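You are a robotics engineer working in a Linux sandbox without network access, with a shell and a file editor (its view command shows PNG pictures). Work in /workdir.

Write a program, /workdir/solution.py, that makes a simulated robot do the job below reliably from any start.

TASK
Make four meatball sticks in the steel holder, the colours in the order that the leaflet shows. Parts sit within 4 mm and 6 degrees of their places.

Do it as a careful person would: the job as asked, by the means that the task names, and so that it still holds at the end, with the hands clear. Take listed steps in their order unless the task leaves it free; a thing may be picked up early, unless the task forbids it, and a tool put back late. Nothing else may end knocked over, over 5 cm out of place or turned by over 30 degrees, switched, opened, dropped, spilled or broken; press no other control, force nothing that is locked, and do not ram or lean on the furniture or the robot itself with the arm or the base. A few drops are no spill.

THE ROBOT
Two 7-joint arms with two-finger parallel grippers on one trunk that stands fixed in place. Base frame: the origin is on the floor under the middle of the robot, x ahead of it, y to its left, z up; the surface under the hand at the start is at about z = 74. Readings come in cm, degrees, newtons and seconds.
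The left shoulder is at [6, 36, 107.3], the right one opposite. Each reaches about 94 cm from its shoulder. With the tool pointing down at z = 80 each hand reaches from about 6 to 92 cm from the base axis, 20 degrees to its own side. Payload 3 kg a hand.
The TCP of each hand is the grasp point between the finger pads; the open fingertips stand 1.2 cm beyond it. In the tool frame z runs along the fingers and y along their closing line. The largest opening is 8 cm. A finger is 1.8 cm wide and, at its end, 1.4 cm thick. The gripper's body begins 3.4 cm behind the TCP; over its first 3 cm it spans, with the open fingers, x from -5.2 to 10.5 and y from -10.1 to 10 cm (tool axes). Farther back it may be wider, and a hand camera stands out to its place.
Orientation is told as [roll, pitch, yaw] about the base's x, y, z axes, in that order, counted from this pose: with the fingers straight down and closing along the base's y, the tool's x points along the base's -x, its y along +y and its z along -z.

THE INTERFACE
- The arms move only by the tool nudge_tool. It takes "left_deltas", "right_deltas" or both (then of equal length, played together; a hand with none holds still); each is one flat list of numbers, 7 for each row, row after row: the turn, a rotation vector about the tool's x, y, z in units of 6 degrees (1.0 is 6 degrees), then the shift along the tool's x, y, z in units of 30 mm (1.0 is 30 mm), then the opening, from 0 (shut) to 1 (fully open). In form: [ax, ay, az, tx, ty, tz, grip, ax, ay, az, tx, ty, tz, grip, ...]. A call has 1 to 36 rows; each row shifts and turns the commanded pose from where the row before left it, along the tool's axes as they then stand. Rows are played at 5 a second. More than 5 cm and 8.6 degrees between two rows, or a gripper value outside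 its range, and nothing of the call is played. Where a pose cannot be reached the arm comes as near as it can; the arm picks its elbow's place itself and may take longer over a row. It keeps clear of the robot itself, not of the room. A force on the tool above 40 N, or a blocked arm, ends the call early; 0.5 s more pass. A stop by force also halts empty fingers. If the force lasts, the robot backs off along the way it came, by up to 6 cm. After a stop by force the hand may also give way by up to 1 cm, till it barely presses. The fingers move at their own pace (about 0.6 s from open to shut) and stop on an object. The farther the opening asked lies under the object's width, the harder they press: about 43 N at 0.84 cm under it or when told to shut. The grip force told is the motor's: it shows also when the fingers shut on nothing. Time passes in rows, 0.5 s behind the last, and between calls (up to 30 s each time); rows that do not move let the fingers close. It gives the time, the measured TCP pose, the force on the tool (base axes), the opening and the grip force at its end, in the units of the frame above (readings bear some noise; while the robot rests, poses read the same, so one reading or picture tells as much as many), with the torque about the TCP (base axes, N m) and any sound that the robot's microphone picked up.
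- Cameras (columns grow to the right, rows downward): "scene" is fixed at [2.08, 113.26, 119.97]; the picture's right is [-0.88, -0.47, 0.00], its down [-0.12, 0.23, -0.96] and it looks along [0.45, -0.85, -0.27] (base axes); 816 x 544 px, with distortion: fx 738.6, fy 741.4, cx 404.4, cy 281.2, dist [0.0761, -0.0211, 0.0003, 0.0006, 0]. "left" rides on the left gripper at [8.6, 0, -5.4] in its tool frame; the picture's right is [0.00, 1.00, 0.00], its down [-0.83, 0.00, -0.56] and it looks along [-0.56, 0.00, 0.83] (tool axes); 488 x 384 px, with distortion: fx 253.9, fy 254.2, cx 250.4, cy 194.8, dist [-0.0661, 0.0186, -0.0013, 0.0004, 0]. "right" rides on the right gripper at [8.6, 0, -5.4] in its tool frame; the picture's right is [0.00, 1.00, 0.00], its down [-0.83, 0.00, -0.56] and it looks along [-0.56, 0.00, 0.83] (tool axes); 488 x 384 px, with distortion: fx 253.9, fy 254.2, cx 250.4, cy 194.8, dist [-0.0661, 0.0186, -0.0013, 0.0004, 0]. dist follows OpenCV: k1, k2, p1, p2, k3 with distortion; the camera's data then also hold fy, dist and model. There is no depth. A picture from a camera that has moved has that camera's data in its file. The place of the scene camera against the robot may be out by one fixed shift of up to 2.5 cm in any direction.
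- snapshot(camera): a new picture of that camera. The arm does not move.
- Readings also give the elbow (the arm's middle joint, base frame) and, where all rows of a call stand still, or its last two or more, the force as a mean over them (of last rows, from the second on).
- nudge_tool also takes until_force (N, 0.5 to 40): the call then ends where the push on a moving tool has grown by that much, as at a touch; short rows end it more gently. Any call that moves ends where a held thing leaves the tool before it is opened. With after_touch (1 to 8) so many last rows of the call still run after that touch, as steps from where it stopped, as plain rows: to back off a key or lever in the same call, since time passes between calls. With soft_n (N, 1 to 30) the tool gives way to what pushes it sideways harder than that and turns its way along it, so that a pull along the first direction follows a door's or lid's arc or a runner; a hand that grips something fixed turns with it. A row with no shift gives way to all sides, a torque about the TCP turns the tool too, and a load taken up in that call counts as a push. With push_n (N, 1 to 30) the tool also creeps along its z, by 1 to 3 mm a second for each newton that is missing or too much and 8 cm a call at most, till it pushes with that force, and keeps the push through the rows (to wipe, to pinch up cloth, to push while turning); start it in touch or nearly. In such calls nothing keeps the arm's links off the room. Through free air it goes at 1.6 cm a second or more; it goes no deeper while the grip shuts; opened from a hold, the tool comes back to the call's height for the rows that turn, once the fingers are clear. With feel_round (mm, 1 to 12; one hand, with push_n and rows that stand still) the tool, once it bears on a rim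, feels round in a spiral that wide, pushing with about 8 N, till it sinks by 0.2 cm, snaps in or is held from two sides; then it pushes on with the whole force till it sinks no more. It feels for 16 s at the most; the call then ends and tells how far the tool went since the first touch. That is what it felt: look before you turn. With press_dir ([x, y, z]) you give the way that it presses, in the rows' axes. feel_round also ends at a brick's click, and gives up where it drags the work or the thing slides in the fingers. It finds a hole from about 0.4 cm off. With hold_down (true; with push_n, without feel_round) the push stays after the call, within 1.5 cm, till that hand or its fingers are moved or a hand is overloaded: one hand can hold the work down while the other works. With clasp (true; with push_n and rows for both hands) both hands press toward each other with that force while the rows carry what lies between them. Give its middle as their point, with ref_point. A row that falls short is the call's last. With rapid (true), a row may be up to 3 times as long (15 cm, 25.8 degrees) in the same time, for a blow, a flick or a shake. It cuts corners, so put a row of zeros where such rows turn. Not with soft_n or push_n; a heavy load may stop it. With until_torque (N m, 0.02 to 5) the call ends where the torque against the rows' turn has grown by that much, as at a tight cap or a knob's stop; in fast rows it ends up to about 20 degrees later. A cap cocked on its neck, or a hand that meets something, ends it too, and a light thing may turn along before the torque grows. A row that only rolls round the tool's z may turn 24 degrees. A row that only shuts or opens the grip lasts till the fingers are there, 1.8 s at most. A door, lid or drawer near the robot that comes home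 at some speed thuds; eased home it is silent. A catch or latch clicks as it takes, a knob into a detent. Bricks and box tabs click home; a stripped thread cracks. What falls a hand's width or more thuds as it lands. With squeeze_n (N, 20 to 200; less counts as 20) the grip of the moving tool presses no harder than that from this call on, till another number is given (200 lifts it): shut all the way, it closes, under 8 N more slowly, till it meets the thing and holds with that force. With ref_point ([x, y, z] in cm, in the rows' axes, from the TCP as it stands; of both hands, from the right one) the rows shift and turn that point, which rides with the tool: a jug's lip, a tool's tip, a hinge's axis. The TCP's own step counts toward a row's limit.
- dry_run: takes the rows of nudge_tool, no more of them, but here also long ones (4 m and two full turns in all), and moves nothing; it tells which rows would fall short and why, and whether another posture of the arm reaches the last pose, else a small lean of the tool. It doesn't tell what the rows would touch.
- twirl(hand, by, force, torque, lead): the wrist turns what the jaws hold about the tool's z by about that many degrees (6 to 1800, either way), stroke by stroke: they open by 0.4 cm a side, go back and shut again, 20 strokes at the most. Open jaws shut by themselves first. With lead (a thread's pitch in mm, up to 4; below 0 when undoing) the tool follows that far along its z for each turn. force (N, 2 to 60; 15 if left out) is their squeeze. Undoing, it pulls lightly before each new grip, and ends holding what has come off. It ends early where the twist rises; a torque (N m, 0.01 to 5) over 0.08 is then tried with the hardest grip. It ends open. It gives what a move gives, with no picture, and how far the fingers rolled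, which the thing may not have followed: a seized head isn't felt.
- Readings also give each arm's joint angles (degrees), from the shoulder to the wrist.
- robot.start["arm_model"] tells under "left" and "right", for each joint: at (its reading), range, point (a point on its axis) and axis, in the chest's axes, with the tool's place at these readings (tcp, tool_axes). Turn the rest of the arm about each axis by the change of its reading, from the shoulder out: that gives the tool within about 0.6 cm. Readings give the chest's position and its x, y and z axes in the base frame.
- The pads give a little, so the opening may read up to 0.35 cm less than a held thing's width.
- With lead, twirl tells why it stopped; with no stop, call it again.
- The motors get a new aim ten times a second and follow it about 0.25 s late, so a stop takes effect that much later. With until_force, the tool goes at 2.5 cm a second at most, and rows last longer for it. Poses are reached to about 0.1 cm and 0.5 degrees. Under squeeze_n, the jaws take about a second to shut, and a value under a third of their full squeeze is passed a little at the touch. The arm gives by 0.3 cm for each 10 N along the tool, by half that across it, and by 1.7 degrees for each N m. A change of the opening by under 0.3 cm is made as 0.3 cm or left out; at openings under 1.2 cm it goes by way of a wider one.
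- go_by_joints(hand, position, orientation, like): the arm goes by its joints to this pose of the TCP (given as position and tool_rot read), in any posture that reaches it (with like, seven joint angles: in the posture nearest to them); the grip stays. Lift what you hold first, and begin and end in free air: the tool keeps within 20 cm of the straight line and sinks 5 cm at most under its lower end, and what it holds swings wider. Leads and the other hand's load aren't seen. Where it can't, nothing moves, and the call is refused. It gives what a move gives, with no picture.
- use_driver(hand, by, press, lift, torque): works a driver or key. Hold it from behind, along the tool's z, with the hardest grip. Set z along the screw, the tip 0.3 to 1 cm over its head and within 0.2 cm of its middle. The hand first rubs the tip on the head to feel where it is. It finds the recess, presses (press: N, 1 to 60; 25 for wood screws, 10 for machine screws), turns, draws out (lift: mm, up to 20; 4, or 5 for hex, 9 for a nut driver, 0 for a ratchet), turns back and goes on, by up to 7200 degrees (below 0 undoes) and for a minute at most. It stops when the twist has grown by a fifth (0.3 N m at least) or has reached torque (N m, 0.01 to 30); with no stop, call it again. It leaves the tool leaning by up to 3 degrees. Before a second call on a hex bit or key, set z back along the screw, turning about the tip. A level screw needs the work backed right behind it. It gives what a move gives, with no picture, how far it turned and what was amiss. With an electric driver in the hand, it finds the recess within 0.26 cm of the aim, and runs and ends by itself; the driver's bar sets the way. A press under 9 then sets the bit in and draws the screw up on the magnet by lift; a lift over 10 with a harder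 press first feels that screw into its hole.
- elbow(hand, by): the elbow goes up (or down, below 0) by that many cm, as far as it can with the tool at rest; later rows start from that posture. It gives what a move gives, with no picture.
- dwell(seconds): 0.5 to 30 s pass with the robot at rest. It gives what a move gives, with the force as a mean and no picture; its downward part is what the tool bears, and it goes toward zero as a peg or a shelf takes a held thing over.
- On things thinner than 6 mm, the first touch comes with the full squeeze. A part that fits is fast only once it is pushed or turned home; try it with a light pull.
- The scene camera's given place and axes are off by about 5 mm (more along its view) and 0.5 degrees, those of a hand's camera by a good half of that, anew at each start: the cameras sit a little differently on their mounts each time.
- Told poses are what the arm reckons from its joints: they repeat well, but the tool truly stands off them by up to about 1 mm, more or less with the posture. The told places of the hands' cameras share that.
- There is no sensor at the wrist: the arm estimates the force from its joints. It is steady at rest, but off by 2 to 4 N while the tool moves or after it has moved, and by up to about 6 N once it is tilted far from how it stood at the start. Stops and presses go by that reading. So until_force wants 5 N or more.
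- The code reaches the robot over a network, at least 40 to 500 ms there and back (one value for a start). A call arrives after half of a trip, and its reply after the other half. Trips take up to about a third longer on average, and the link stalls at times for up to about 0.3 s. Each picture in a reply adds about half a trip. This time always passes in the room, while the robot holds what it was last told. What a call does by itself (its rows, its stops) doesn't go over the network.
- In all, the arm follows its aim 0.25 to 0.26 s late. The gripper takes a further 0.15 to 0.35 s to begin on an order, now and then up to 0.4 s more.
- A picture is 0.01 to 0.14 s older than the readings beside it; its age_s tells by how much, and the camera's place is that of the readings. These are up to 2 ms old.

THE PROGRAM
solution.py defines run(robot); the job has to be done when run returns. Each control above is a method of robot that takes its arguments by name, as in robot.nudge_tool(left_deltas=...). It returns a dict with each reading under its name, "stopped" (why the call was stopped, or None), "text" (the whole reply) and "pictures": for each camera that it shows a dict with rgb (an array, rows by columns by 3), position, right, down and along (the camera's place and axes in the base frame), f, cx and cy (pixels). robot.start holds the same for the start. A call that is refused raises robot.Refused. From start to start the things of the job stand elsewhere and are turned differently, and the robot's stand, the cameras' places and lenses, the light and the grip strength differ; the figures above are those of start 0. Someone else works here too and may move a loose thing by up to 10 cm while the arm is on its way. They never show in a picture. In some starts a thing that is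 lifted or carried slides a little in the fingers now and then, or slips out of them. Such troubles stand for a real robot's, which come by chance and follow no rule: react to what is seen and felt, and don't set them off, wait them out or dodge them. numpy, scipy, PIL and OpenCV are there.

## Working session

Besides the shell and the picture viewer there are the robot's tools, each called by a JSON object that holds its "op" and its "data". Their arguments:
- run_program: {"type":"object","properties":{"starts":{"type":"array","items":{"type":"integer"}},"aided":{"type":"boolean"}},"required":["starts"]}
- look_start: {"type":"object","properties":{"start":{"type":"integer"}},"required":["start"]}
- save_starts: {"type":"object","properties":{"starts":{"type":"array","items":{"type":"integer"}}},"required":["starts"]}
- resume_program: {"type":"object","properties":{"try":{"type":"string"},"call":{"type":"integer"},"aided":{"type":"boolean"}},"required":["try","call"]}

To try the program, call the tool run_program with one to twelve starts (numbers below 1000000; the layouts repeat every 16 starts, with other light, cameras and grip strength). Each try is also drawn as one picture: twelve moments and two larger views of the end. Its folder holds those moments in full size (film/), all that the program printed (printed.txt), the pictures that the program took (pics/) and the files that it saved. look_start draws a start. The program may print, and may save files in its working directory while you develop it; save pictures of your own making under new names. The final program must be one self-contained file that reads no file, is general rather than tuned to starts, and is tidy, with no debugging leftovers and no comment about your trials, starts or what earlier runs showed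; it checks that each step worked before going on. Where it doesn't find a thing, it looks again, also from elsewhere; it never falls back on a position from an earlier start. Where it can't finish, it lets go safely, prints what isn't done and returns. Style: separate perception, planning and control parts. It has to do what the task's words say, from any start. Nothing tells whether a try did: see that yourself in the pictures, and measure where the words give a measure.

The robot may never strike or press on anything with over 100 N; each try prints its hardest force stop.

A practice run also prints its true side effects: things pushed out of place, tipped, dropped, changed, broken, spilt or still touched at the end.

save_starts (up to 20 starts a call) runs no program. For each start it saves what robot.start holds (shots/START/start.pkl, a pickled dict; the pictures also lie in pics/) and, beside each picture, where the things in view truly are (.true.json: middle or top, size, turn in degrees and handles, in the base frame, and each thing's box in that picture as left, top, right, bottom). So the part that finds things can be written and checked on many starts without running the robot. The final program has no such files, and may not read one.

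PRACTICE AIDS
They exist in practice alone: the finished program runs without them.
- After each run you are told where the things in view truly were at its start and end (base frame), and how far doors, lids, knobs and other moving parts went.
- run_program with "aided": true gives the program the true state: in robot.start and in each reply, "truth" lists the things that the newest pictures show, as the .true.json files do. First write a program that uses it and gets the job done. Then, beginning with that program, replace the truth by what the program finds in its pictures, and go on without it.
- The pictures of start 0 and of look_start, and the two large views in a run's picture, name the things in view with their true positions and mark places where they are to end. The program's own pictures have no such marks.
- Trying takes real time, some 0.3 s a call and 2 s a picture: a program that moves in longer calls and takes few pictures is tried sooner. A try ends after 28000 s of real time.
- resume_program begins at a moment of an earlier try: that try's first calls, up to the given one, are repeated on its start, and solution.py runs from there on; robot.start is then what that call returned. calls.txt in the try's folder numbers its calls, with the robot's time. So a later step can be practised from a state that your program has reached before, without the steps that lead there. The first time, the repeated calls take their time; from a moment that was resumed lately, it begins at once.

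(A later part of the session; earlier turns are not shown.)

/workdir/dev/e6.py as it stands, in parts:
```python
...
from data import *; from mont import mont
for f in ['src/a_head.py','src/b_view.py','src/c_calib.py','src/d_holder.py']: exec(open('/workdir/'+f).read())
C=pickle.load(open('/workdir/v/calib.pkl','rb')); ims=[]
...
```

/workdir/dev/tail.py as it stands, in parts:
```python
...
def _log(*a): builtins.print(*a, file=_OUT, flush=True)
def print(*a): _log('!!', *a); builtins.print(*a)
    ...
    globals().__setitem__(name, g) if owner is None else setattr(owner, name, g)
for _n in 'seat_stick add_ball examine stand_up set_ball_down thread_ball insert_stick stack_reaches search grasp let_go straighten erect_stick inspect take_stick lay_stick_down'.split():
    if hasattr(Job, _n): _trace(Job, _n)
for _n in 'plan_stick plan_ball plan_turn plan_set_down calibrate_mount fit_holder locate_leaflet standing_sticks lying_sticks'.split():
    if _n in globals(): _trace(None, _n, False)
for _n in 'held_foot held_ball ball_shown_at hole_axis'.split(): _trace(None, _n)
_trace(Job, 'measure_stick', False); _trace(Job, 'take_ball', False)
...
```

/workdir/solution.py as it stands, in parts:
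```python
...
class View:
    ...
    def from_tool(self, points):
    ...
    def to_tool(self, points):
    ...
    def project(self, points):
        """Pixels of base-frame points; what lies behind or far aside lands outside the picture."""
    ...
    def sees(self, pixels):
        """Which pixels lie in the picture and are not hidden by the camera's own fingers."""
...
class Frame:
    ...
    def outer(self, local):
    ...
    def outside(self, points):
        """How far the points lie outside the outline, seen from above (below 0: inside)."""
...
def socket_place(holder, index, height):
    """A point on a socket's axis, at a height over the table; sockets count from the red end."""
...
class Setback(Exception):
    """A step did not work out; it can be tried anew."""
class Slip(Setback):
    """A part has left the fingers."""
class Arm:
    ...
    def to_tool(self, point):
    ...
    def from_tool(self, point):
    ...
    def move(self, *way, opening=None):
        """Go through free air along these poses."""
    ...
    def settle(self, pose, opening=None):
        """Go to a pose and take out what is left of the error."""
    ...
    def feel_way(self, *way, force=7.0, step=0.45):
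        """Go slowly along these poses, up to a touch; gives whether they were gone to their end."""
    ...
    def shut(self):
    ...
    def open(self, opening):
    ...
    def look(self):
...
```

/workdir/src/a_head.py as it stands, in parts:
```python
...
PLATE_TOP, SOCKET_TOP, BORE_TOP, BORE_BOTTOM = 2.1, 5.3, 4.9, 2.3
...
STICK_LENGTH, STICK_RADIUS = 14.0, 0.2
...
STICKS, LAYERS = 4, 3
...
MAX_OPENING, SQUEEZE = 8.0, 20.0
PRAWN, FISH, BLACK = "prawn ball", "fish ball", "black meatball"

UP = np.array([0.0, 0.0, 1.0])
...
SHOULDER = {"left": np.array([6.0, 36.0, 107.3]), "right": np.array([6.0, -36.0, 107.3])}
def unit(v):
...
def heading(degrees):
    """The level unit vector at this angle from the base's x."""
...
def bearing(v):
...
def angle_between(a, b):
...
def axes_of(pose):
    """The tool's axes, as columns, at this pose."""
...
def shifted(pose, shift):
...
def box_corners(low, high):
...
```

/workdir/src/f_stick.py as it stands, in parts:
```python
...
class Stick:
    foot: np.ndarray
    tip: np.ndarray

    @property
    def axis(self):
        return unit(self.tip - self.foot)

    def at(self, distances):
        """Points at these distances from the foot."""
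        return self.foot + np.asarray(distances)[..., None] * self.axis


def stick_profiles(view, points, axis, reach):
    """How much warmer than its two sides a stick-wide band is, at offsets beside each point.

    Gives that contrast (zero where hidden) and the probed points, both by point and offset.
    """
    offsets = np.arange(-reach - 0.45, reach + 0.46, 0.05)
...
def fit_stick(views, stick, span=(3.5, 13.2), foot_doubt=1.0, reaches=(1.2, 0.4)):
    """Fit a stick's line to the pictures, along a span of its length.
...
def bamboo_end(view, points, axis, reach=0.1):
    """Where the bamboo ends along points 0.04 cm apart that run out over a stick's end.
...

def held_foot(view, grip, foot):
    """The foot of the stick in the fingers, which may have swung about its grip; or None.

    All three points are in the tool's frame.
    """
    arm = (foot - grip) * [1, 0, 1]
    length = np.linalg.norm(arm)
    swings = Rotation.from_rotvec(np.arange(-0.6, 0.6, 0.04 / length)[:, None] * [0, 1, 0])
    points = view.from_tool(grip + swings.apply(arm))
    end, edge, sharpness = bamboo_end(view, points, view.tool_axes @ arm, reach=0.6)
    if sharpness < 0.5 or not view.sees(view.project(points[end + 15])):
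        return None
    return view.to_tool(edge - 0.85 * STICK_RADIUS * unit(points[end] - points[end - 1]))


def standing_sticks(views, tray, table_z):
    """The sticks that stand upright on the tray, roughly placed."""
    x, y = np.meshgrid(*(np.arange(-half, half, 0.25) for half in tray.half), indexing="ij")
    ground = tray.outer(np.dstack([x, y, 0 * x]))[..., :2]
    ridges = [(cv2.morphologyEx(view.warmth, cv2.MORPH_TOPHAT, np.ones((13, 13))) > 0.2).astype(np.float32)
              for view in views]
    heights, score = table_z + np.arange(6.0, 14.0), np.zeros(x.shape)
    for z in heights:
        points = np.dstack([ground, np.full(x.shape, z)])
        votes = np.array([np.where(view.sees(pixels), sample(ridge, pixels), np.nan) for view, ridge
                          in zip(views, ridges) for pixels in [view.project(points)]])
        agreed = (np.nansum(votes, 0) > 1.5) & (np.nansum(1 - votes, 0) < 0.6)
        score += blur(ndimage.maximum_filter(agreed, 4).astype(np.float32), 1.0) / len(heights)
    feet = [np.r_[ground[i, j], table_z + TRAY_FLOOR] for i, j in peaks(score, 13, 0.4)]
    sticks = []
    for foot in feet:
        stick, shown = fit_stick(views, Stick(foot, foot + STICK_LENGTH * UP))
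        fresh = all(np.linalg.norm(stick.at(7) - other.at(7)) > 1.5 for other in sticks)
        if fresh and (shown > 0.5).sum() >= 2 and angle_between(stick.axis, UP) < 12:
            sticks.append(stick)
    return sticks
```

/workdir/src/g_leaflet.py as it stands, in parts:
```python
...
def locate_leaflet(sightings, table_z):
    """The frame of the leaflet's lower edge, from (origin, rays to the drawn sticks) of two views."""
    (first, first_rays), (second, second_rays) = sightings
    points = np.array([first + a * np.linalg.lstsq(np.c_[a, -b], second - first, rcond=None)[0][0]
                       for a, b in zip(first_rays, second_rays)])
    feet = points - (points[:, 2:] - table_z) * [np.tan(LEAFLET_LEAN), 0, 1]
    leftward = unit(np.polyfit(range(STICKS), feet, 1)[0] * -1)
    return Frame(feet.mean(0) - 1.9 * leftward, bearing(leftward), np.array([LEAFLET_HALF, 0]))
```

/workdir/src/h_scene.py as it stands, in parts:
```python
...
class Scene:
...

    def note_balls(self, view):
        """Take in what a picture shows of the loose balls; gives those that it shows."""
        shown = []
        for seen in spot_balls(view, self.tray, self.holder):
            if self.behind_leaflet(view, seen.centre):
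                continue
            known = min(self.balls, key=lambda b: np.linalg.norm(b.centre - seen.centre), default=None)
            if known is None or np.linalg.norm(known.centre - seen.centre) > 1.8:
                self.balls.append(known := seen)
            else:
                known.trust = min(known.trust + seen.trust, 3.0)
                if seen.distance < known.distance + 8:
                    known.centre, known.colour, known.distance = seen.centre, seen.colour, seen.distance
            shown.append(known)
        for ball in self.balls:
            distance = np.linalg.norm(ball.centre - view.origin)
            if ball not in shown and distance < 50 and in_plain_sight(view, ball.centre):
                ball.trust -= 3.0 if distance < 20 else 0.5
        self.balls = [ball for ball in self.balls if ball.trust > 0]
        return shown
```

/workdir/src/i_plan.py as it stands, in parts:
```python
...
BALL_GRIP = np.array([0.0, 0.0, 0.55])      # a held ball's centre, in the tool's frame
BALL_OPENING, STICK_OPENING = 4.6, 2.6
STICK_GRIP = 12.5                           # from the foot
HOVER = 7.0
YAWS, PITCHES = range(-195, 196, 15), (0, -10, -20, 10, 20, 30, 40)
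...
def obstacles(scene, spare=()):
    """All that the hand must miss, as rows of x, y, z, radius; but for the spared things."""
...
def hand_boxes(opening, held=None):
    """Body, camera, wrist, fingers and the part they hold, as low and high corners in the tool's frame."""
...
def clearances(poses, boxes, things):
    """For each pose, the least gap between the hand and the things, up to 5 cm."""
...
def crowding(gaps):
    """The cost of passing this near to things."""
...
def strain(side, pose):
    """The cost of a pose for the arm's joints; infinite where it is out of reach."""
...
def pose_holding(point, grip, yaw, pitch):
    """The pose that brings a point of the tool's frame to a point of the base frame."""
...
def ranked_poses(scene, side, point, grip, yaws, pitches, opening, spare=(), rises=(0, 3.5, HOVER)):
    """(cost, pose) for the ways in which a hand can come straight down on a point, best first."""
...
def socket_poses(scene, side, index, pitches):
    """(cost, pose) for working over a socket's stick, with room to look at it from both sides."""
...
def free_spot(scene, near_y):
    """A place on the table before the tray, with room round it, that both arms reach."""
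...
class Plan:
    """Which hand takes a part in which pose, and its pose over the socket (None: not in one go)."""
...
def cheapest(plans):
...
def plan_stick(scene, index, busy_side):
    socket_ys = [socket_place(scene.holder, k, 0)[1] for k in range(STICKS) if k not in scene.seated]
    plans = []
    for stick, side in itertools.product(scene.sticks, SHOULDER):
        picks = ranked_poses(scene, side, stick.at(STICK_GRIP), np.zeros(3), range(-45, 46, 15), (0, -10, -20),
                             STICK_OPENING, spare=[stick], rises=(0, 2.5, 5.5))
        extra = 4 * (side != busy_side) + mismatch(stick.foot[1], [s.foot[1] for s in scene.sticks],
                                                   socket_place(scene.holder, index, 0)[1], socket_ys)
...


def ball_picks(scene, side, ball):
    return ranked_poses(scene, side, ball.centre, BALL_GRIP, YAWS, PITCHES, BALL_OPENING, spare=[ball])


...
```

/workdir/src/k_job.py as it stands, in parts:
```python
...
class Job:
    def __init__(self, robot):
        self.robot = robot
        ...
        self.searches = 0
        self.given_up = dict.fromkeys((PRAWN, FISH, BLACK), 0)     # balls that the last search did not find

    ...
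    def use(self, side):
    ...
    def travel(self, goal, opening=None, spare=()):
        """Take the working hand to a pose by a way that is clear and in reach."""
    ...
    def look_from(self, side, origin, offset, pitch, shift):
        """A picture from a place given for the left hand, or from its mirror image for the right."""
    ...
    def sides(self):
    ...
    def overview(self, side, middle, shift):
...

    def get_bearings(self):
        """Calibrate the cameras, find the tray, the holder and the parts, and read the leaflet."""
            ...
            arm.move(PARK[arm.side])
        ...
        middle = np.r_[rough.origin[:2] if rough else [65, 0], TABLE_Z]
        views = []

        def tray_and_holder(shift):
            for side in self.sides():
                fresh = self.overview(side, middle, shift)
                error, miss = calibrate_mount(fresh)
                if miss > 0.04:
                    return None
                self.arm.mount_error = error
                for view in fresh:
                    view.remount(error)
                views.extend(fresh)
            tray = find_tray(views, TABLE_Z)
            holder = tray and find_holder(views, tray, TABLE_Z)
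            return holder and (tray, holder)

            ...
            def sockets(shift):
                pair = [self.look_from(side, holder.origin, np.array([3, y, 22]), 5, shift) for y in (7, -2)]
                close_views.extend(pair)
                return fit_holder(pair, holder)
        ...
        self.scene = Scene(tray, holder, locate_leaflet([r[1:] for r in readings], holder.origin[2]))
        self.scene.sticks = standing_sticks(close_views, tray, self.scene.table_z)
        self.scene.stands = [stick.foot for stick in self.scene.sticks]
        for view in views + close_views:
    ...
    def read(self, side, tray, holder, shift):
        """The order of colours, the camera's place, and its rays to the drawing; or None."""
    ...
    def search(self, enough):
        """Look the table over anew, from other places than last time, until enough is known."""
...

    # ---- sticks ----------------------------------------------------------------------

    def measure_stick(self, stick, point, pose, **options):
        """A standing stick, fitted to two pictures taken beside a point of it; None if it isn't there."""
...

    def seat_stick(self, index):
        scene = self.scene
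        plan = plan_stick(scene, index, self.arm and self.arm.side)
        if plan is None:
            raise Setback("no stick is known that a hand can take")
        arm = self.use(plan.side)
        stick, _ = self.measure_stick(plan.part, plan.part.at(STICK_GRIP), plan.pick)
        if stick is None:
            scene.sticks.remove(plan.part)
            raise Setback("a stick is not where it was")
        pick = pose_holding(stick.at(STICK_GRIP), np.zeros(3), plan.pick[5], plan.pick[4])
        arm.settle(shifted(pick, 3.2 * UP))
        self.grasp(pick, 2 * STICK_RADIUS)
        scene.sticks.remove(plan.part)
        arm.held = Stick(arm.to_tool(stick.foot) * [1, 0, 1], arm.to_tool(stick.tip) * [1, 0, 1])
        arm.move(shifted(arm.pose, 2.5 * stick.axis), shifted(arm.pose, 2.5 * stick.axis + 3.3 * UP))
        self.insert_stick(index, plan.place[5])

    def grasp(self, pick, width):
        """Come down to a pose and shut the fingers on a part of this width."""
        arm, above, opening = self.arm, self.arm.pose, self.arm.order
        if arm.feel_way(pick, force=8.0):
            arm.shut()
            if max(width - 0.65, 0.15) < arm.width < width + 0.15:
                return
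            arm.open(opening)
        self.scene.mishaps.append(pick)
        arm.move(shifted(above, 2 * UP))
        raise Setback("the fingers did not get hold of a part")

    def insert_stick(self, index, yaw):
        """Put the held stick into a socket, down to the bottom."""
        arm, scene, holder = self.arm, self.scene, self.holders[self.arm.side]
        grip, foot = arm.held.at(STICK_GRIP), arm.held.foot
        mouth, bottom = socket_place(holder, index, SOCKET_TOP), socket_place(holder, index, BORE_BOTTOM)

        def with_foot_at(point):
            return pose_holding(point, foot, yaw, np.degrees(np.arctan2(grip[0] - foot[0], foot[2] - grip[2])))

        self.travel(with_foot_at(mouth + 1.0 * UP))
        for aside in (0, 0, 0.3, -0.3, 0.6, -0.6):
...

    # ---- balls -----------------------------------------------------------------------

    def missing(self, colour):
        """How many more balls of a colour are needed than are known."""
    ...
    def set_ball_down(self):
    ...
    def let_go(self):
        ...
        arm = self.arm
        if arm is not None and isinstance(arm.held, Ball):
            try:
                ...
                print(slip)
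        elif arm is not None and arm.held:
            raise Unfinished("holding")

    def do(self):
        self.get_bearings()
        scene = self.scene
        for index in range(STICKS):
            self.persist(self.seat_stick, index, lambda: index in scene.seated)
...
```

View /workdir/runs/009_start3/film.png

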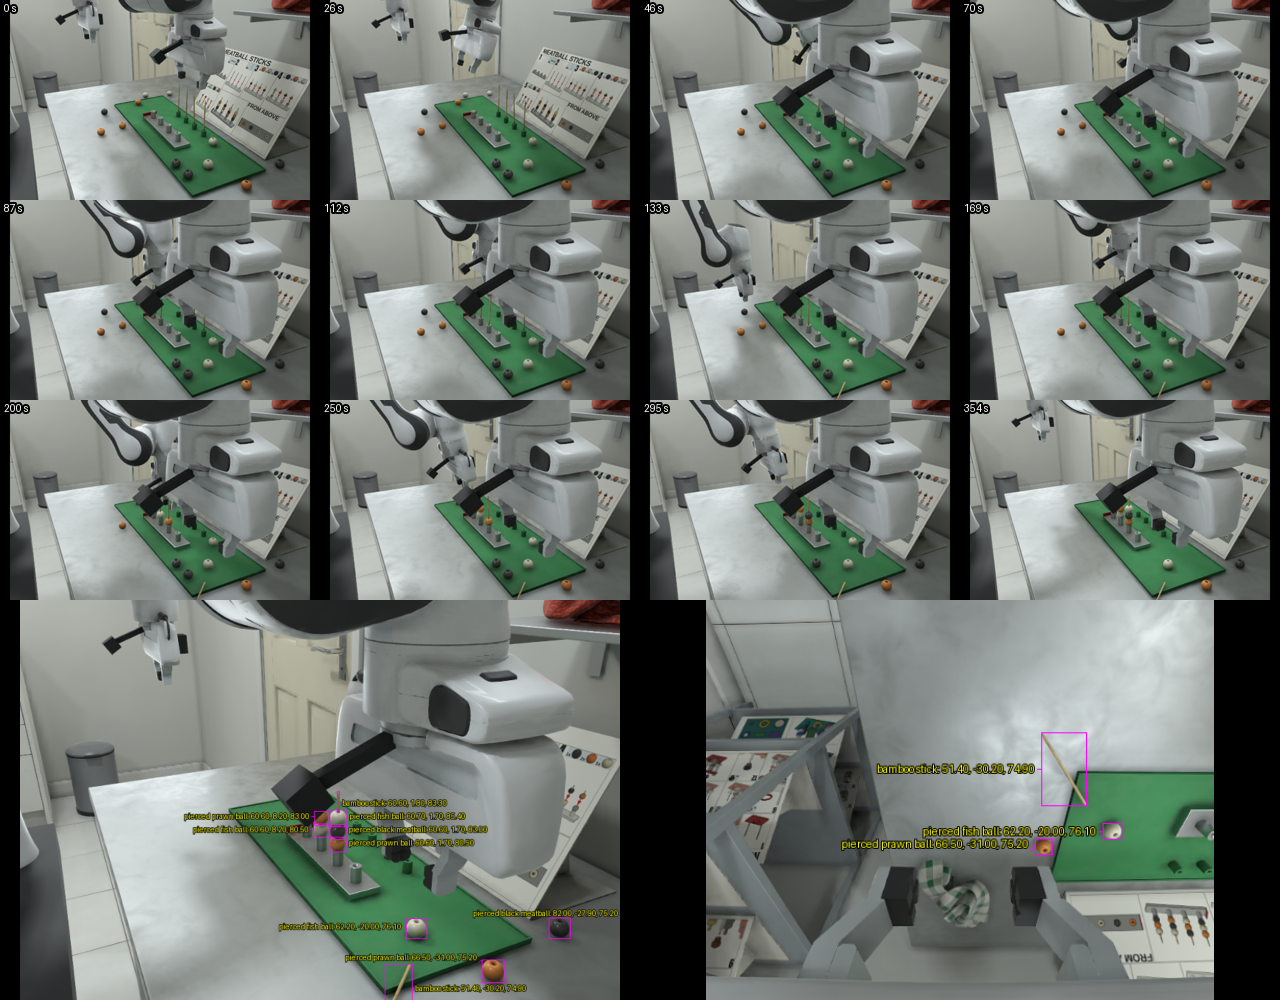

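```bash
cd /workdir; cat > dev/ed.py <<'E'
def sub(p,a,b,new):
    p='/workdir/src/'+p; s=open(p).read(); i=s.index(a); j=s.index(b,i) if b else len(s); open(p,'w').write(s[:i]+new+s[j:])
def rep(p,a,b):
    p='/workdir/src/'+p; s=open(p).read(); assert s.count(a)==1,(p,a,s.count(a)); open(p,'w').write(s.replace(a,b))
def app(p,t): open('/workdir/src/'+p,'a').write(t)
E
python - <<'E'
exec(open('/workdir/dev/ed.py').read())
p='f_stick.py'
rep(p,'''    def at(self, distances):''','''    @property
    def fallen(self):
        return angle_between(self.axis, UP) > 12

    def at(self, distances):''')
rep(p,'''def standing_sticks(''','''def streaks(view):
    """A map of the pixels that belong to something thin and warmer than its two sides."""
    return (cv2.morphologyEx(view.warmth, cv2.MORPH_TOPHAT, np.ones((13, 13))) > 0.2).astype(np.float32)


def standing_sticks(''')
sub(p,'    ridges = [(cv2.morph','    heights, score','    ridges = [streaks(view) for view in views]\n')
rep(p,'and angle_between(stick.axis, UP) < 12:','and not stick.fallen:')
app(p,'''

def streak_ends(view):
    """The rays to the two ends of each long, straight streak in a picture."""
    mask, ends = (streaks(view) * view.free).astype(np.uint8), []
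    for _ in range(16):
        lines = cv2.HoughLines(mask, 3, np.pi / 360, 70)
        if lines is None:
            break
        offset, angle = lines[0, 0]
        normal = np.array([np.cos(angle), np.sin(angle)])
        pixels = np.argwhere(mask)[:, ::-1]
        pixels = pixels[np.abs(pixels @ normal - offset) < 5]
        along = pixels @ [-normal[1], normal[0]]
        run = max(np.split(pixels[along.argsort()], np.flatnonzero(np.diff(np.sort(along)) > 22) + 1), key=len)
        mask[run[:, 1], run[:, 0]] = 0
        if len(run) > 50:
            way = np.linalg.svd(run - run.mean(0), full_matrices=False)[2][0]
            along = (run - run.mean(0)) @ way
            ends.append(view.rays(run.mean(0) + np.outer([along.min(), along.max()], way)))
    return ends


def meeting_point(first, first_ray, second, second_ray):
    """Where the rays from two places come nearest to each other, and how far apart they are there."""
    a, b = np.linalg.lstsq(np.c_[first_ray, -second_ray], second - first, rcond=None)[0]
    one, other = first + a * first_ray, second + b * second_ray
    return (one + other) / 2, np.linalg.norm(one - other)


def fallen_sticks(views, table_z):
    """The sticks that lie or lean, roughly placed and either way round; the surest come first."""
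    found = []
    for (one, ends), (other, other_ends) in itertools.combinations([(v, streak_ends(v)) for v in views], 2):
        for rays, other_rays, way in itertools.product(ends, other_ends, (1, -1)):
            (foot, miss), (tip, tip_miss) = (meeting_point(one.origin, a, other.origin, b)
                                             for a, b in zip(rays, other_rays[::way]))
            fault = max(miss, tip_miss, abs(np.linalg.norm(tip - foot) - STICK_LENGTH) / 2)
            if fault < 0.7 and -1 < min(foot[2], tip[2]) - table_z < SOCKET_TOP + 1:
                stick = Stick(foot, foot + STICK_LENGTH * unit(tip - foot))
                stick, shown = fit_stick(views, stick, span=(0.8, 13.2))
                if stick.fallen and angle_between(stick.axis, -UP) > 12 and (shown > 0.6).sum() >= 2:
                    found.append((shown[shown > 0.6].sum() - fault, stick))
    return [stick for _, stick in sorted(found, key=lambda entry: -entry[0])]


def measure_fallen(views, stick):
    """A fallen stick fitted to close pictures, with its pointed end as the tip; None if it isn't there."""
    stick, shown = fit_stick(views, stick, span=(1.0, 13.0))
    if np.sort(shown)[-2] < 0.5:
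        return None
    return stick
''')
sub('g_leaflet.py','    points = np.array([first + a','    feet =','''    points = np.array([meeting_point(first, a, second, b)[0] for a, b in zip(first_rays, second_rays)])
''')

p='h_scene.py'
rep(p,'''    def note_balls(''','''    @property
    def sticks_missing(self):
        return STICKS - len(self.sticks) - len(self.seated)

    def note_sticks(self, seen):
        """Take in those of the sticks seen that are loose and new, as long as some are missing."""
        for stick in seen:
            known = [*self.sticks, *self.seated.values()]
            new = all(np.linalg.norm((stick.at(7) - other.at(7))[:2]) > 2.5 or stick.fallen != other.fallen
                      for other in known)
            if self.sticks_missing > 0 and new and (stick.fallen or self.holder.outside(stick.at(5)) > 0):
                self.sticks.append(stick)

    def note_balls(''')

p='i_plan.py'
rep(p,'''    for stick, side in itertools.product(scene.sticks, SHOULDER):
        picks''','''    standing = [stick for stick in scene.sticks if not stick.fallen]
    for stick, side in itertools.product(standing, SHOULDER):
        picks''')
rep(p,'[s.foot[1] for s in scene.sticks]','[s.foot[1] for s in standing]')
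rep(p,'''def ball_picks(''','''def in_hand(pose, stick):
    """A stick in the frame of the tool, once the fingers have shut on it at this pose."""
    return Stick(*((np.array([stick.foot, stick.tip]) - pose[:3]) @ axes_of(pose) * [1, 0, 1]))


def upright_pitch(held):
    """The tool's pitch at which a held stick stands upright."""
    return np.degrees(np.arctan2(held.axis[0], -held.axis[2]))


def plan_fallen_stick(scene, stick, index):
    """A grip with the fingers' very ends: one from which the stick can be erected in a socket, or else any."""
    bottom, plans = socket_place(scene.holder, index, BORE_BOTTOM), []
    yaws = bearing(stick.axis) + np.arange(-360, 361, 180)
    for side, station, pitch in itertools.product(SHOULDER, np.arange(1.0, 13.0, 1.4), range(-40, 41, 10)):
        corner = np.array([-0.9 * np.sign(pitch), 0, 1.2])
        for cost, pick in ranked_poses(scene, side, stick.at(station) + 0.25 * UP, corner, yaws, [pitch],
                                       PINCH_OPENING, spare=[stick]):
            held, places = in_hand(pick, stick), []
            if station > 7.5 and -85 < upright_pitch(held) < 20:
                places = ranked_poses(scene, side, bottom, held.foot, range(-30, 31, 15), [upright_pitch(held)],
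                                      STICK_OPENING, spare=[stick], rises=(0, 2, 4.5))
            extra, place = places[0] if places else (50, None)
            plans.append(Plan(cost + extra + abs(station - 8), stick, side, pick, place))
    return cheapest(plans)


def plan_lay_down(scene, side, held):
    """The pose in which a held stick is laid on a free place, as flat as can be and along the tray; or None."""
    spot, boxes, things, options = free_spot(scene, 0.0), hand_boxes(STICK_OPENING, held), obstacles(scene), []
    corners = np.concatenate([box_corners(*box) for box in boxes])
    for yaw, pitch in itertools.product(YAWS, range(-50, 51, 5)):
        pose = pose_holding(spot, held.at(STICK_LENGTH / 2), yaw, pitch)
        pose[2] = spot[2] + 0.3 - (corners @ axes_of(pose)[2]).min()
        way = axes_of(pose) @ held.axis
        cost = strain(side, pose) + 60 * abs(way[2]) + 20 * abs(way[0])
        if np.isfinite(cost):
            options.append((cost + crowding(clearances([pose], boxes, things)[0]), pose))
    return min(options, key=lambda entry: entry[0], default=(0, None))[1]


def plan_fallen_looks(scene, stick):
    """The hand and the two poses that show a fallen stick well from either side; or None."""
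    aside = 4.0 * heading(bearing(stick.axis) + 90)
    options = []
    for side in SHOULDER:
        pair = [ranked_poses(scene, side, stick.at(STICK_LENGTH / 2) + way * aside, np.array([1.0, 0, 14.0]),
                             range(-90, 91, 30), (-20, -10, 0, 10, 20), MAX_OPENING, rises=(0,)) for way in (1, -1)]
        options += [(cost + other_cost, side, [pose, other]) for (cost, pose), (other_cost, other)
                    in itertools.product(*pair) if (pose[3:] == other[3:]).all()]
    return min(options, key=lambda entry: entry[0])[1:] if options else None


def ball_picks(''')
rep(p,'BALL_OPENING, STICK_OPENING = 4.6, 2.6','BALL_OPENING, STICK_OPENING, PINCH_OPENING = 4.6, 2.6, 2.0')

p='k_job.py'
rep(p,'''    def get_bearings(self):''','''    def holder_views(self, side, holder, shift):
        return [self.look_from(side, holder.origin, np.array([3, y, 22]), 5, shift) for y in (7, -2)]

    def get_bearings(self):''')
rep(p,'''                pair = [self.look_from(side, holder.origin, np.array([3, y, 22]), 5, shift) for y in (7, -2)]
''','''                pair = self.holder_views(side, holder, shift)
''')
rep(p,'''        self.scene.sticks = standing_sticks(close_views, tray, self.scene.table_z)
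''','''        self.scene.note_sticks(standing_sticks(close_views, tray, self.scene.table_z))
''')
sub(p,'''        for side in self.sides():
            for view in self.overview(side, np.r_''','    # ---- sticks','''        views = []
        for side in self.sides():
            fresh = self.overview(side, np.r_[scene.tray.origin[:2], scene.table_z], shift)
            for view in fresh:
                scene.note_balls(view)
            if scene.sticks_missing:
                close = self.holder_views(side, scene.holder, shift)
                views += fresh + close
                scene.note_sticks(standing_sticks(close, scene.tray, scene.table_z))
                scene.note_sticks(fallen_sticks(views, scene.table_z))
            if enough():
                return

''')
sub(p,'    def seat_stick','    # ---- balls','''    def seat_stick(self, index):
        """Put a stick into a socket, or else do what has to come first: find one, or lay one ready."""
        scene = self.scene
        if scene.sticks_missing > self.given_up[STICK] or not scene.sticks:
            self.search(lambda: not scene.sticks_missing)
            self.given_up[STICK] = scene.sticks_missing
        plan = cheapest(filter(None, [self.examine_fallen(s, index) for s in scene.sticks[:] if s.fallen]))
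        if plan is not None:
            self.take_fallen(plan)
        elif plan := plan_stick(scene, index, self.arm and self.arm.side):
            self.take_standing(plan)
        else:
            raise Setback("no stick is known that a hand can take")
        if plan.place is None:
            self.lay_stick_down()
            return
        try:
            self.insert_stick(index, plan.place[5])
        except Slip as slip:
            print(slip)
        self.check_seat(index)

    def take_standing(self, plan):
        arm = self.use(plan.side)
        stick, _ = self.measure_stick(plan.part, plan.part.at(STICK_GRIP), plan.pick)
        if stick is None:
            self.scene.sticks.remove(plan.part)
            raise Setback("a stick is not where it was")
        pick = pose_holding(stick.at(STICK_GRIP), np.zeros(3), plan.pick[5], plan.pick[4])
        arm.settle(shifted(pick, 3.2 * UP))
        self.grasp(pick, 2 * STICK_RADIUS)
        self.scene.sticks.remove(plan.part)
        arm.held = in_hand(arm.pose, stick)
        arm.move(shifted(arm.pose, 2.5 * stick.axis), shifted(arm.pose, 2.5 * stick.axis + 3.3 * UP))

    def examine_fallen(self, stick, index):
        """Look closely at a fallen stick; gives the plan for taking it, if there is one."""
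        scene, views = self.scene, []
        looks = plan_fallen_looks(scene, stick)
        if looks is None:
            return None
        for pose in looks[1]:
            self.use(looks[0])
            self.travel(pose, MAX_OPENING)
            views.append(self.arm.look())
            scene.note_balls(views[-1])
        measured = measure_fallen(views, stick)
        if measured is None:
            scene.sticks.remove(stick)
            raise Setback("a fallen stick is not where it was")
        stick.foot, stick.tip = measured.foot, measured.tip
        return plan_fallen_stick(scene, stick, index)

    def take_fallen(self, plan):
        arm = self.use(plan.side)
        self.travel(shifted(plan.pick, HOVER * UP), PINCH_OPENING)
        arm.settle(shifted(plan.pick, 1.5 * UP))
        self.grasp(shifted(plan.pick, -1.0 * UP), 2 * STICK_RADIUS, ground=1.0)
        self.scene.sticks.remove(plan.part)
        arm.held = in_hand(arm.pose, plan.part)
        arm.move(shifted(arm.pose, HOVER * UP))

    def grasp(self, pick, width, ground=0.0):
        """Come down to a pose, or to a touch within so much of it, and shut the fingers on a part of this width."""
        arm, above, opening = self.arm, self.arm.pose, self.arm.order
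        if arm.feel_way(pick, force=7.0, step=0.3 if ground else 0.45) or arm.pose[2] < pick[2] + ground:
            arm.shut()
            if max(width - 0.65, 0.15) < arm.width < width + 0.15:
                return
            arm.open(opening)
        self.scene.mishaps.append(pick)
        arm.move(shifted(above, 2 * UP))
        raise Setback("the fingers did not get hold of a part")

    def lay_stick_down(self):
        arm, held = self.arm, self.arm.held
        pose = plan_lay_down(self.scene, arm.side, held)
        if pose is None:
            raise Setback("there is no free place for a stick")
        self.travel(shifted(pose, HOVER * UP))
        arm.move(shifted(pose, 1.0 * UP))
        arm.feel_way(shifted(pose, -0.4 * UP), force=5.0, step=0.3)
        ends = [np.r_[arm.from_tool(end)[:2], self.scene.table_z + STICK_RADIUS] for end in (held.foot, held.tip)]
        if abs(axes_of(arm.pose)[2] @ held.axis) < 0.3:
            self.scene.sticks.append(Stick(*ends))
        arm.open(STICK_OPENING)
        arm.move(shifted(arm.pose, HOVER * UP))

    def insert_stick(self, index, yaw):
        """Put the held stick into a socket, down to the bottom, and let go of it."""
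        arm = self.arm
        mouth = socket_place(self.holders[arm.side], index, SOCKET_TOP)

        def with_foot_at(point):
            return pose_holding(point, arm.held.foot, yaw, upright_pitch(arm.held))

        self.travel(with_foot_at(mouth + 1.0 * UP))
        for aside in (0, 0, 0.35, -0.35, 0.7, -0.7):
            for _ in range(3):
                before, arm.held = arm.held, held_stick(arm.look(), arm.held)
                arm.settle(with_foot_at(mouth + 0.8 * UP + aside * heading(yaw)))
                if np.linalg.norm(arm.held.foot - before.foot) < 0.25:
                    break
            arm.feel_way(shifted(arm.pose, -4.6 * UP), force=6.0, step=0.3)
            height = arm.from_tool(arm.held.foot)[2] - mouth[2]
            if height < -2.0:
                arm.open(STICK_OPENING)
                arm.move(shifted(arm.pose, -5 * axes_of(arm.pose)[:, 2]))
                return
            if height > -0.1:
                arm.held = Stick(arm.held.at(-height), arm.held.at(STICK_LENGTH - height))
            arm.move(with_foot_at(mouth + 1.0 * UP))
        raise Setback("a stick did not go into its socket")

    def check_seat(self, index):
        """See that a stick stands in a socket, and no higher than it should."""
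        scene, side = self.scene, self.arm.side
        bottom = socket_place(self.holders[side], index, BORE_BOTTOM)
        upright = Stick(bottom, bottom + STICK_LENGTH * UP)
        scene.seated[index] = upright
        for _, pose in socket_poses(scene, side, index, (0, -10, -20))[:5:4]:
            stick, view = self.measure_stick(upright, upright.tip, pose, foot_doubt=0.15)
            if stick is not None:
                break
        else:
            del scene.seated[index]
            raise Setback("a stick does not stand in its socket")
        stations = np.arange(STICK_LENGTH - 2.5, STICK_LENGTH + 4.5, 0.04)
        raised = stations[bamboo_end(view, stick.at(stations), stick.axis)[0]] - STICK_LENGTH
        if raised > 0.6:
            del scene.seated[index]
            scene.sticks.append(Stick(stick.at(raised), stick.at(raised + STICK_LENGTH)))
            raise Setback("a stick is not home in its socket")
        scene.seated[index] = stick

''')
rep(p,'''dict.fromkeys((PRAWN, FISH, BLACK), 0)     # balls that''','''dict.fromkeys((PRAWN, FISH, BLACK, STICK), 0)      # parts that''')
rep('a_head.py','PRAWN, FISH, BLACK = "prawn ball", "fish ball", "black meatball"','PRAWN, FISH, BLACK, STICK = "prawn ball", "fish ball", "black meatball", "stick"')
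sub(p,'        if arm is not None and isinstance(arm.held, Ball):','    def do','''        if arm is not None and arm.held:
            try:
                self.set_ball_down() if isinstance(arm.held, Ball) else self.lay_stick_down()
            except Slip as slip:
                print(slip)

''')
sub('f_stick.py','def held_foot','def streaks','''def held_stick(view, stick):
    """The stick in the fingers (tool frame) as it shows now, for it may have swung about its grip.

    The camera lies in the plane of that swing. So a swing is told only by the foot of a stick that
    hangs along the fingers; of one held across them, only the sideways lean is taken.
    """
    length = -stick.foot @ stick.axis
    grip = stick.at(length)
    if abs(stick.axis[2]) < 0.8:
        fitted, shown = fit_stick([view], Stick(*view.from_tool([stick.foot, stick.tip])), span=(0.5, length - 1.2))
        aside = view.to_tool(fitted.foot)[1] if shown[0] > 0.3 else stick.foot[1]
        foot = np.array([stick.foot[0], aside, stick.foot[2]])
    else:
        arm = (stick.foot - grip) * [1, 0, 1]
        swings = Rotation.from_rotvec(np.arange(-0.6, 0.6, 0.04 / length)[:, None] * [0, 1, 0])
        points = view.from_tool(grip + swings.apply(arm))
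        end, edge, sharpness = bamboo_end(view, points, view.tool_axes @ arm, reach=0.6)
        if sharpness < 0.5 or not view.sees(view.project(points[end + 15])):
            return stick
        foot = view.to_tool(edge - 0.85 * STICK_RADIUS * unit(points[end] - points[end - 1]))
    return Stick(foot, foot + STICK_LENGTH * unit(grip - foot))


''')
E
sed -i "s/held_foot held_ball/held_stick measure_fallen held_ball/; s/straighten erect_stick inspect take_stick lay_stick_down/straighten inspect take_standing take_fallen examine_fallen check_seat lay_stick_down/; s/standing_sticks lying_sticks/standing_sticks fallen_sticks plan_fallen_stick plan_lay_down plan_fallen_looks/" dev/tail.py
cat > dev/drop.py <<'E'


# ---- DEV: drop sticks on purpose ----
_rng = np.random.default_rng(int(_time.time() * 1000) % 2 ** 31)
_ins = Job.insert_stick; _drops = [0]; _armed = [True]
def _ins2(s, index, yaw):
    if _drops[0] <= index and abs(s.arm.held.axis[2]) > 0.8:
        _drops[0] = index + 1
        a = s.arm; goal = socket_place(s.scene.holder, index, SOCKET_TOP + 1 + 12.5)
        k = _rng.uniform(0, 0.85)
        p = a.pose.copy(); p[:3] += k * (goal - p[:3]) + np.r_[_rng.normal(0, .4, 2), 0]
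        s.travel(p); _log('DROP', k); a.open(2.6); s.robot.dwell(seconds=2)
        raise Slip('forced drop')
    return _ins(s, index, yaw)
Job.insert_stick = _ins2
Job.add_ball = lambda s, i: s.scene.stacks[i].append('x')
E
cat > build.sh <<'E'
cd /workdir; cat src/*.py > solution.py; [ "$1" = final ] || cat dev/tail.py >> solution.py; [ -f "dev/$1.py" ] && cat dev/$1.py >> solution.py; python -m py_compile solution.py
E
sh build.sh drop; echo ok
```

```text
ok
```

{"op": "run_program", "data": {"starts": [3,7], "aided": true}}

```text
start 3: the program ran to its end; ended at 100 s after 101 calls; force stops 0; side effects: stick is still touched; picture: runs/010_start3/film.png
truly, at the start (base frame, cm): bamboo stick middle [71.9, 14.3, 81.9], turned -90.0 degrees; bamboo stick middle [71.9, 8.3, 81.9], turned -90.0 degrees; bamboo stick middle [71.5, 2.3, 81.9], turned -90.0 degrees; bamboo stick middle [71.4, -4.2, 81.9], turned -90.0 degrees; pierced black meatball middle [54.4, -21.4, 76.1], turned 83.0 degrees; pierced fish ball middle [62.2, -20.0, 76.1], turned -156.0 degrees; pierced prawn ball middle [39.5, 14.9, 75.2], turned -68.0 degrees; pierced black meatball middle [45.4, 31.6, 75.2], turned -50.0 degrees; pierced fish ball middle [80.7, 38.6, 75.2], turned 155.0 degrees; pierced prawn ball middle [61.6, 33.0, 76.1], turned -130.0 degrees; pierced black meatball middle [54.0, -15.5, 76.1], turned -15.0 degrees; pierced prawn ball middle [66.5, -31.0, 75.2], turned -32.0 degrees; pierced prawn ball middle [48.2, 16.1, 75.2], turned 162.0 degrees; pierced black meatball middle [82.0, -27.9, 75.2], turned 158.0 degrees; pierced fish ball middle [69.0, 42.0, 75.2], turned -149.0 degrees; pierced fish ball middle [71.1, -10.3, 76.1],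 turned 12.0 degrees
truly, at the end (base frame, cm): bamboo stick middle [72.9, 16.5, 82.2], turned -81.0 degrees; bamboo stick middle [71.9, 8.3, 81.9], turned -90.0 degrees; bamboo stick middle [71.5, 2.3, 81.9], turned -90.0 degrees; bamboo stick middle [71.4, -4.2, 81.9], turned -90.0 degrees; pierced black meatball middle [54.4, -21.4, 76.1], turned 83.0 degrees; pierced fish ball middle [62.2, -20.0, 76.1], turned -156.0 degrees; pierced prawn ball middle [39.5, 14.9, 75.2], turned -68.0 degrees; pierced black meatball middle [45.4, 31.6, 75.2], turned -50.0 degrees; pierced fish ball middle [80.7, 38.6, 75.2], turned 155.0 degrees; pierced prawn ball middle [61.6, 33.0, 76.1], turned -130.0 degrees; pierced black meatball middle [54.0, -15.5, 76.1], turned -15.0 degrees; pierced prawn ball middle [66.5, -31.0, 75.2], turned -32.0 degrees; pierced prawn ball middle [48.2, 16.1, 75.2], turned 162.0 degrees; pierced black meatball middle [82.0, -27.9, 75.2], turned 158.0 degrees; pierced fish ball middle [69.0, 42.0, 75.2], turned -149.0 degrees; pierced fish ball middle [71.1, -10.3, 76.1], turned 12.0 degrees
forced drop
a stick does not stand in its socket
the left hand has no way to [40. -6. 82.]
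Not done: the left hand has no way to [40. -6. 82.].

start 7: the program ran to its end; ended at 327 s after 280 calls; force stops 0; side effects: none; picture: runs/010_start7/film.png
truly, at the start (base frame, cm): bamboo stick middle [72.0, 4.3, 81.9], turned -90.0 degrees; bamboo stick middle [72.0, -1.7, 81.9], turned -90.0 degrees; bamboo stick middle [71.4, -7.7, 81.9], turned -90.0 degrees; bamboo stick middle [71.4, -14.2, 81.9], turned -90.0 degrees; pierced black meatball middle [55.1, -32.8, 76.1], turned -76.0 degrees; pierced fish ball middle [74.2, -20.5, 76.1], turned 93.0 degrees; pierced prawn ball middle [54.5, 8.8, 76.1], turned 146.0 degrees; pierced black meatball middle [42.4, 19.3, 75.2], turned -16.0 degrees; pierced fish ball middle [68.9, 9.1, 76.1], turned -113.0 degrees; pierced prawn ball middle [64.7, 19.8, 76.1], turned 151.0 degrees; pierced black meatball middle [55.3, -27.5, 76.1], turned -23.0 degrees; pierced prawn ball middle [61.3, -27.9, 76.1], turned -109.0 degrees; pierced prawn ball middle [38.5, 8.8, 75.2], turned -119.0 degrees; pierced black meatball middle [73.4, -32.2, 76.1], turned 156.0 degrees; pierced fish ball middle [75.4, 14.7, 76.1], turned 113.0 degrees; pierced fish ball middle [62.3, -41.6, 75.2], turned 112.0 degrees
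truly, at the end (base frame, cm): bamboo stick middle [60.7, -1.7, 83.3], turned -157.0 degrees; bamboo stick middle [70.8, -3.6, 75.3], turned -93.0 degrees; bamboo stick middle [60.4, -8.3, 83.3], turned -162.0 degrees; bamboo stick middle [60.8, -14.6, 83.3], turned -22.0 degrees; pierced black meatball middle [55.1, -32.8, 76.1], turned -76.0 degrees; pierced fish ball middle [74.2, -20.5, 76.1], turned 93.0 degrees; pierced prawn ball middle [54.5, 8.8, 76.1], turned 146.0 degrees; pierced black meatball middle [42.4, 19.3, 75.2], turned -16.0 degrees; pierced fish ball middle [68.9, 9.1, 76.1], turned -113.0 degrees; pierced prawn ball middle [64.7, 19.8, 76.1], turned 151.0 degrees; pierced black meatball middle [55.3, -27.5, 76.1], turned -23.0 degrees; pierced prawn ball middle [61.3, -27.9, 76.1], turned -109.0 degrees; pierced prawn ball middle [38.5, 8.8, 75.2], turned -119.0 degrees; pierced black meatball middle [73.4, -32.2, 76.1], turned 156.0 degrees; pierced fish ball middle [75.4, 14.7, 76.1], turned 113.0 degrees; pierced fish ball middle [62.3, -41.6, 75.2], turned 112.0 degrees
forced drop
forced drop
a stick does not stand in its socket
forced drop
a stick does not stand in its socket
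forced drop
a stick does not stand in its socket
```

```bash
cd /workdir; sed -n '/DROP/,$p' runs/010_start3/out.txt | cut -c1-220 | head -60
```

```text
DROP 0.6044138211767552
    #60 l 2  [65.94, 14.6, 92.8] [-0.2, 0.0, 0.1] w 2.65 [-0.3, 1.3, -0.3] 
!! forced drop
  > check_seat (0) t=66
    > measure_stick  t=66
        #63 l 3  [60.57, 11.54, 95.25] [-0.2, -0.1, 0.1] w 2.65 [-1.1, -0.1, -1.4] 
        look V64 [60.58 11.48 95.2 ] []
        #65 l 3  [60.66, 17.92, 95.23] [0.4, 0.1, -0.5] w 2.65 [-2.0, -1.4, 1.5] 
        look V66 [60.65 17.92 95.22] []
    = measure_stick  -> (None, V66)
    > measure_stick  t=69
        #68 l 4  [59.1, 17.5, 95.28] [0.0, 0.0, 30.6] w 2.65 [-0.1, 0.8, 1.9] 
        look V69 [59.12 17.46 95.22] []
        #70 l 3  [62.16, 11.97, 95.28] [0.1, 0.1, 30.0] w 2.65 [-1.4, 1.1, 2.7] 
        look V71 [62.2  11.93 95.2 ] []
    = measure_stick  -> (None, V71)
!! a stick does not stand in its socket
> let_go () t=72
> seat_stick (0) t=72
  > search (<function Job.seat_stick.<locals>.<lambda> at 0x7f63ed4a7f60>) t=72
      #73 l 10  [44.88, 34.08, 104.74] [-0.4, 24.6, -0.4] w 7.99 [-0.7, -1.8, 0.6] 
      look V74 [ 44.83  34.09 104.7 ] [('black', [45.4, 31.6, 75.2], 0)]
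      #76 l 6  [61.77, 37.03, 100.83] [0.3, 10.4, 0.0] w 7.99 [-2.5, 0.0, -0.4] 
      look V77 [ 61.75  36.99 100.72] [('prawn', [61.6, 33.0, 76.1], 0)]
      #79 l 3  [65.19, 43.93, 96.94] [-0.1, -9.7, -0.2] w 7.99 [-2.0, 0.0, 2.1] 
      look V80 [65.18 43.95 96.87] [('fish', [69.0, 42.0, 75.2], 0)]
      #82 l 12  [48.8, 14.02, 102.72] [0.2, 19.5, 0.4] w 7.99 [-2.1, 1.1, 1.5] 
      look V83 [ 48.74  13.97 102.69] [('prawn', [48.2, 16.1, 75.2], 0)]
      #85 l 5  [59.66, 16.9, 96.89] [-0.2, 5.2, -0.1] w 7.99 [-2.4, 0.9, 0.6] 
      look V86 [59.68 16.85 96.81] []
      #88 l 3  [59.73, 7.85, 96.87] [0.0, 5.1, 0.0] w 7.99 [-1.8, 1.6, 1.8] 
      look V89 [59.74  7.81 96.83] []
    = standing_sticks  -> (S[71.68  7.94 74.78]>[72.1   8.59 88.76])
    = fallen_sticks  -> (S[79.29 17.72 75.37]>[65.64 14.65 74.98], S[79.14 17.69 75.36]>[65.49 14.61 74.97], S[79.97 17.88 75.39]>[66.32 14.8  74.99], S[78.76 17.6  75.35]>[65.11 14.53 74.96], S[78.68 17.58 75.35]>[65.02
  > examine_fallen (S[79.29 17.72 75.37]>[65.64 14.65 74.98], 0) t=85
    = plan_fallen_looks  -> (left, ([ 72.62  11.03  89.13   0.   -10.    60.  ], [ 70.86  18.83  89.13   0.   -10.    60.  ]))
      #91 l 8  [72.61, 11.01, 89.14] [-0.2, -10.0, 60.3] w 7.99 [-2.2, 0.2, 1.7] 
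      look V92 [72.65 10.97 89.12] [('stick', [71.9, 8.3, 81.9], 3)]
      #94 l 3  [70.93, 18.8, 89.2] [0.0, -10.0, 59.8] w 7.99 [-2.6, 0.6, 2.7] 
      look V95 [70.94 18.84 89.12] [('stick', [72.9, 16.4, 75.3], 88)]
    = measure_fallen ((V92, V95), S[79.29 17.72 75.37]>[65.64 14.65 74.98]) -> S[79.26 17.85 75.31]>[65.61 14.77 74.95]
    = plan_fallen_stick  -> Plan(66 S[79.26 17.85 75.31]>[65.61 14.77 74.95] left pick [78.29 17.63 76.73  0.    0.   12.7 ] place None)
  = examine_fallen  -> Plan(66 S[79.26 17.85 75.31]>[65.61 14.77 74.95] left pick [78.29 17.63 76.73  0.    0.   12.7 ] place None)
  > take_fallen (Plan(66 S[79.26 17.85 75.31]>[65.61 14.77 74.95] left pick [78.29 17.63 76.73  0.    0.   12.7 ] place None)) t=90
      #97 l 9  [78.35, 17.63, 83.69] [0.2, 0.0, 12.7] w 3.59 [-2.7, -0.6, -1.0] 
      #98 l 2  [78.26, 17.65, 78.31] [0.0, -0.1, 12.7] w 2.0 [-2.4, -0.1, 0.9] 
    > grasp ([78.29 17.63 75.73  0.    0.   12.7 ], 0.40) t=94
        #99 l 9 F [78.24, 17.65, 75.65] [0.0, -0.2, 12.7] w 2.0 [-2.0, 0.6, 3.4] 
        #100 l 1  [78.22, 17.72, 75.63] [-0.3, -0.1, 12.6] w 0.27 [-1.1, 0.0, 1.4] 
      #101 l 3  [78.2, 17.69, 82.53] [-0.3, 0.0, 12.6] w 0.3 [0.0, -0.2, -0.4] 
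  > lay_stick_down () t=100
    = plan_lay_down  -> [ 39.75  -5.95  75.38   0.     0.   -90.  ]
!! the left hand has no way to [40. -6. 82.]
> let_go () t=100
  > lay_stick_down () t=100
    = plan_lay_down  -> [ 39.75  -5.95  75.38   0.     0.   -90.  ]
!! Not done: the left hand has no way to [40. -6. 82.].
real 70.61849212646484 cpu 8.849851896
```

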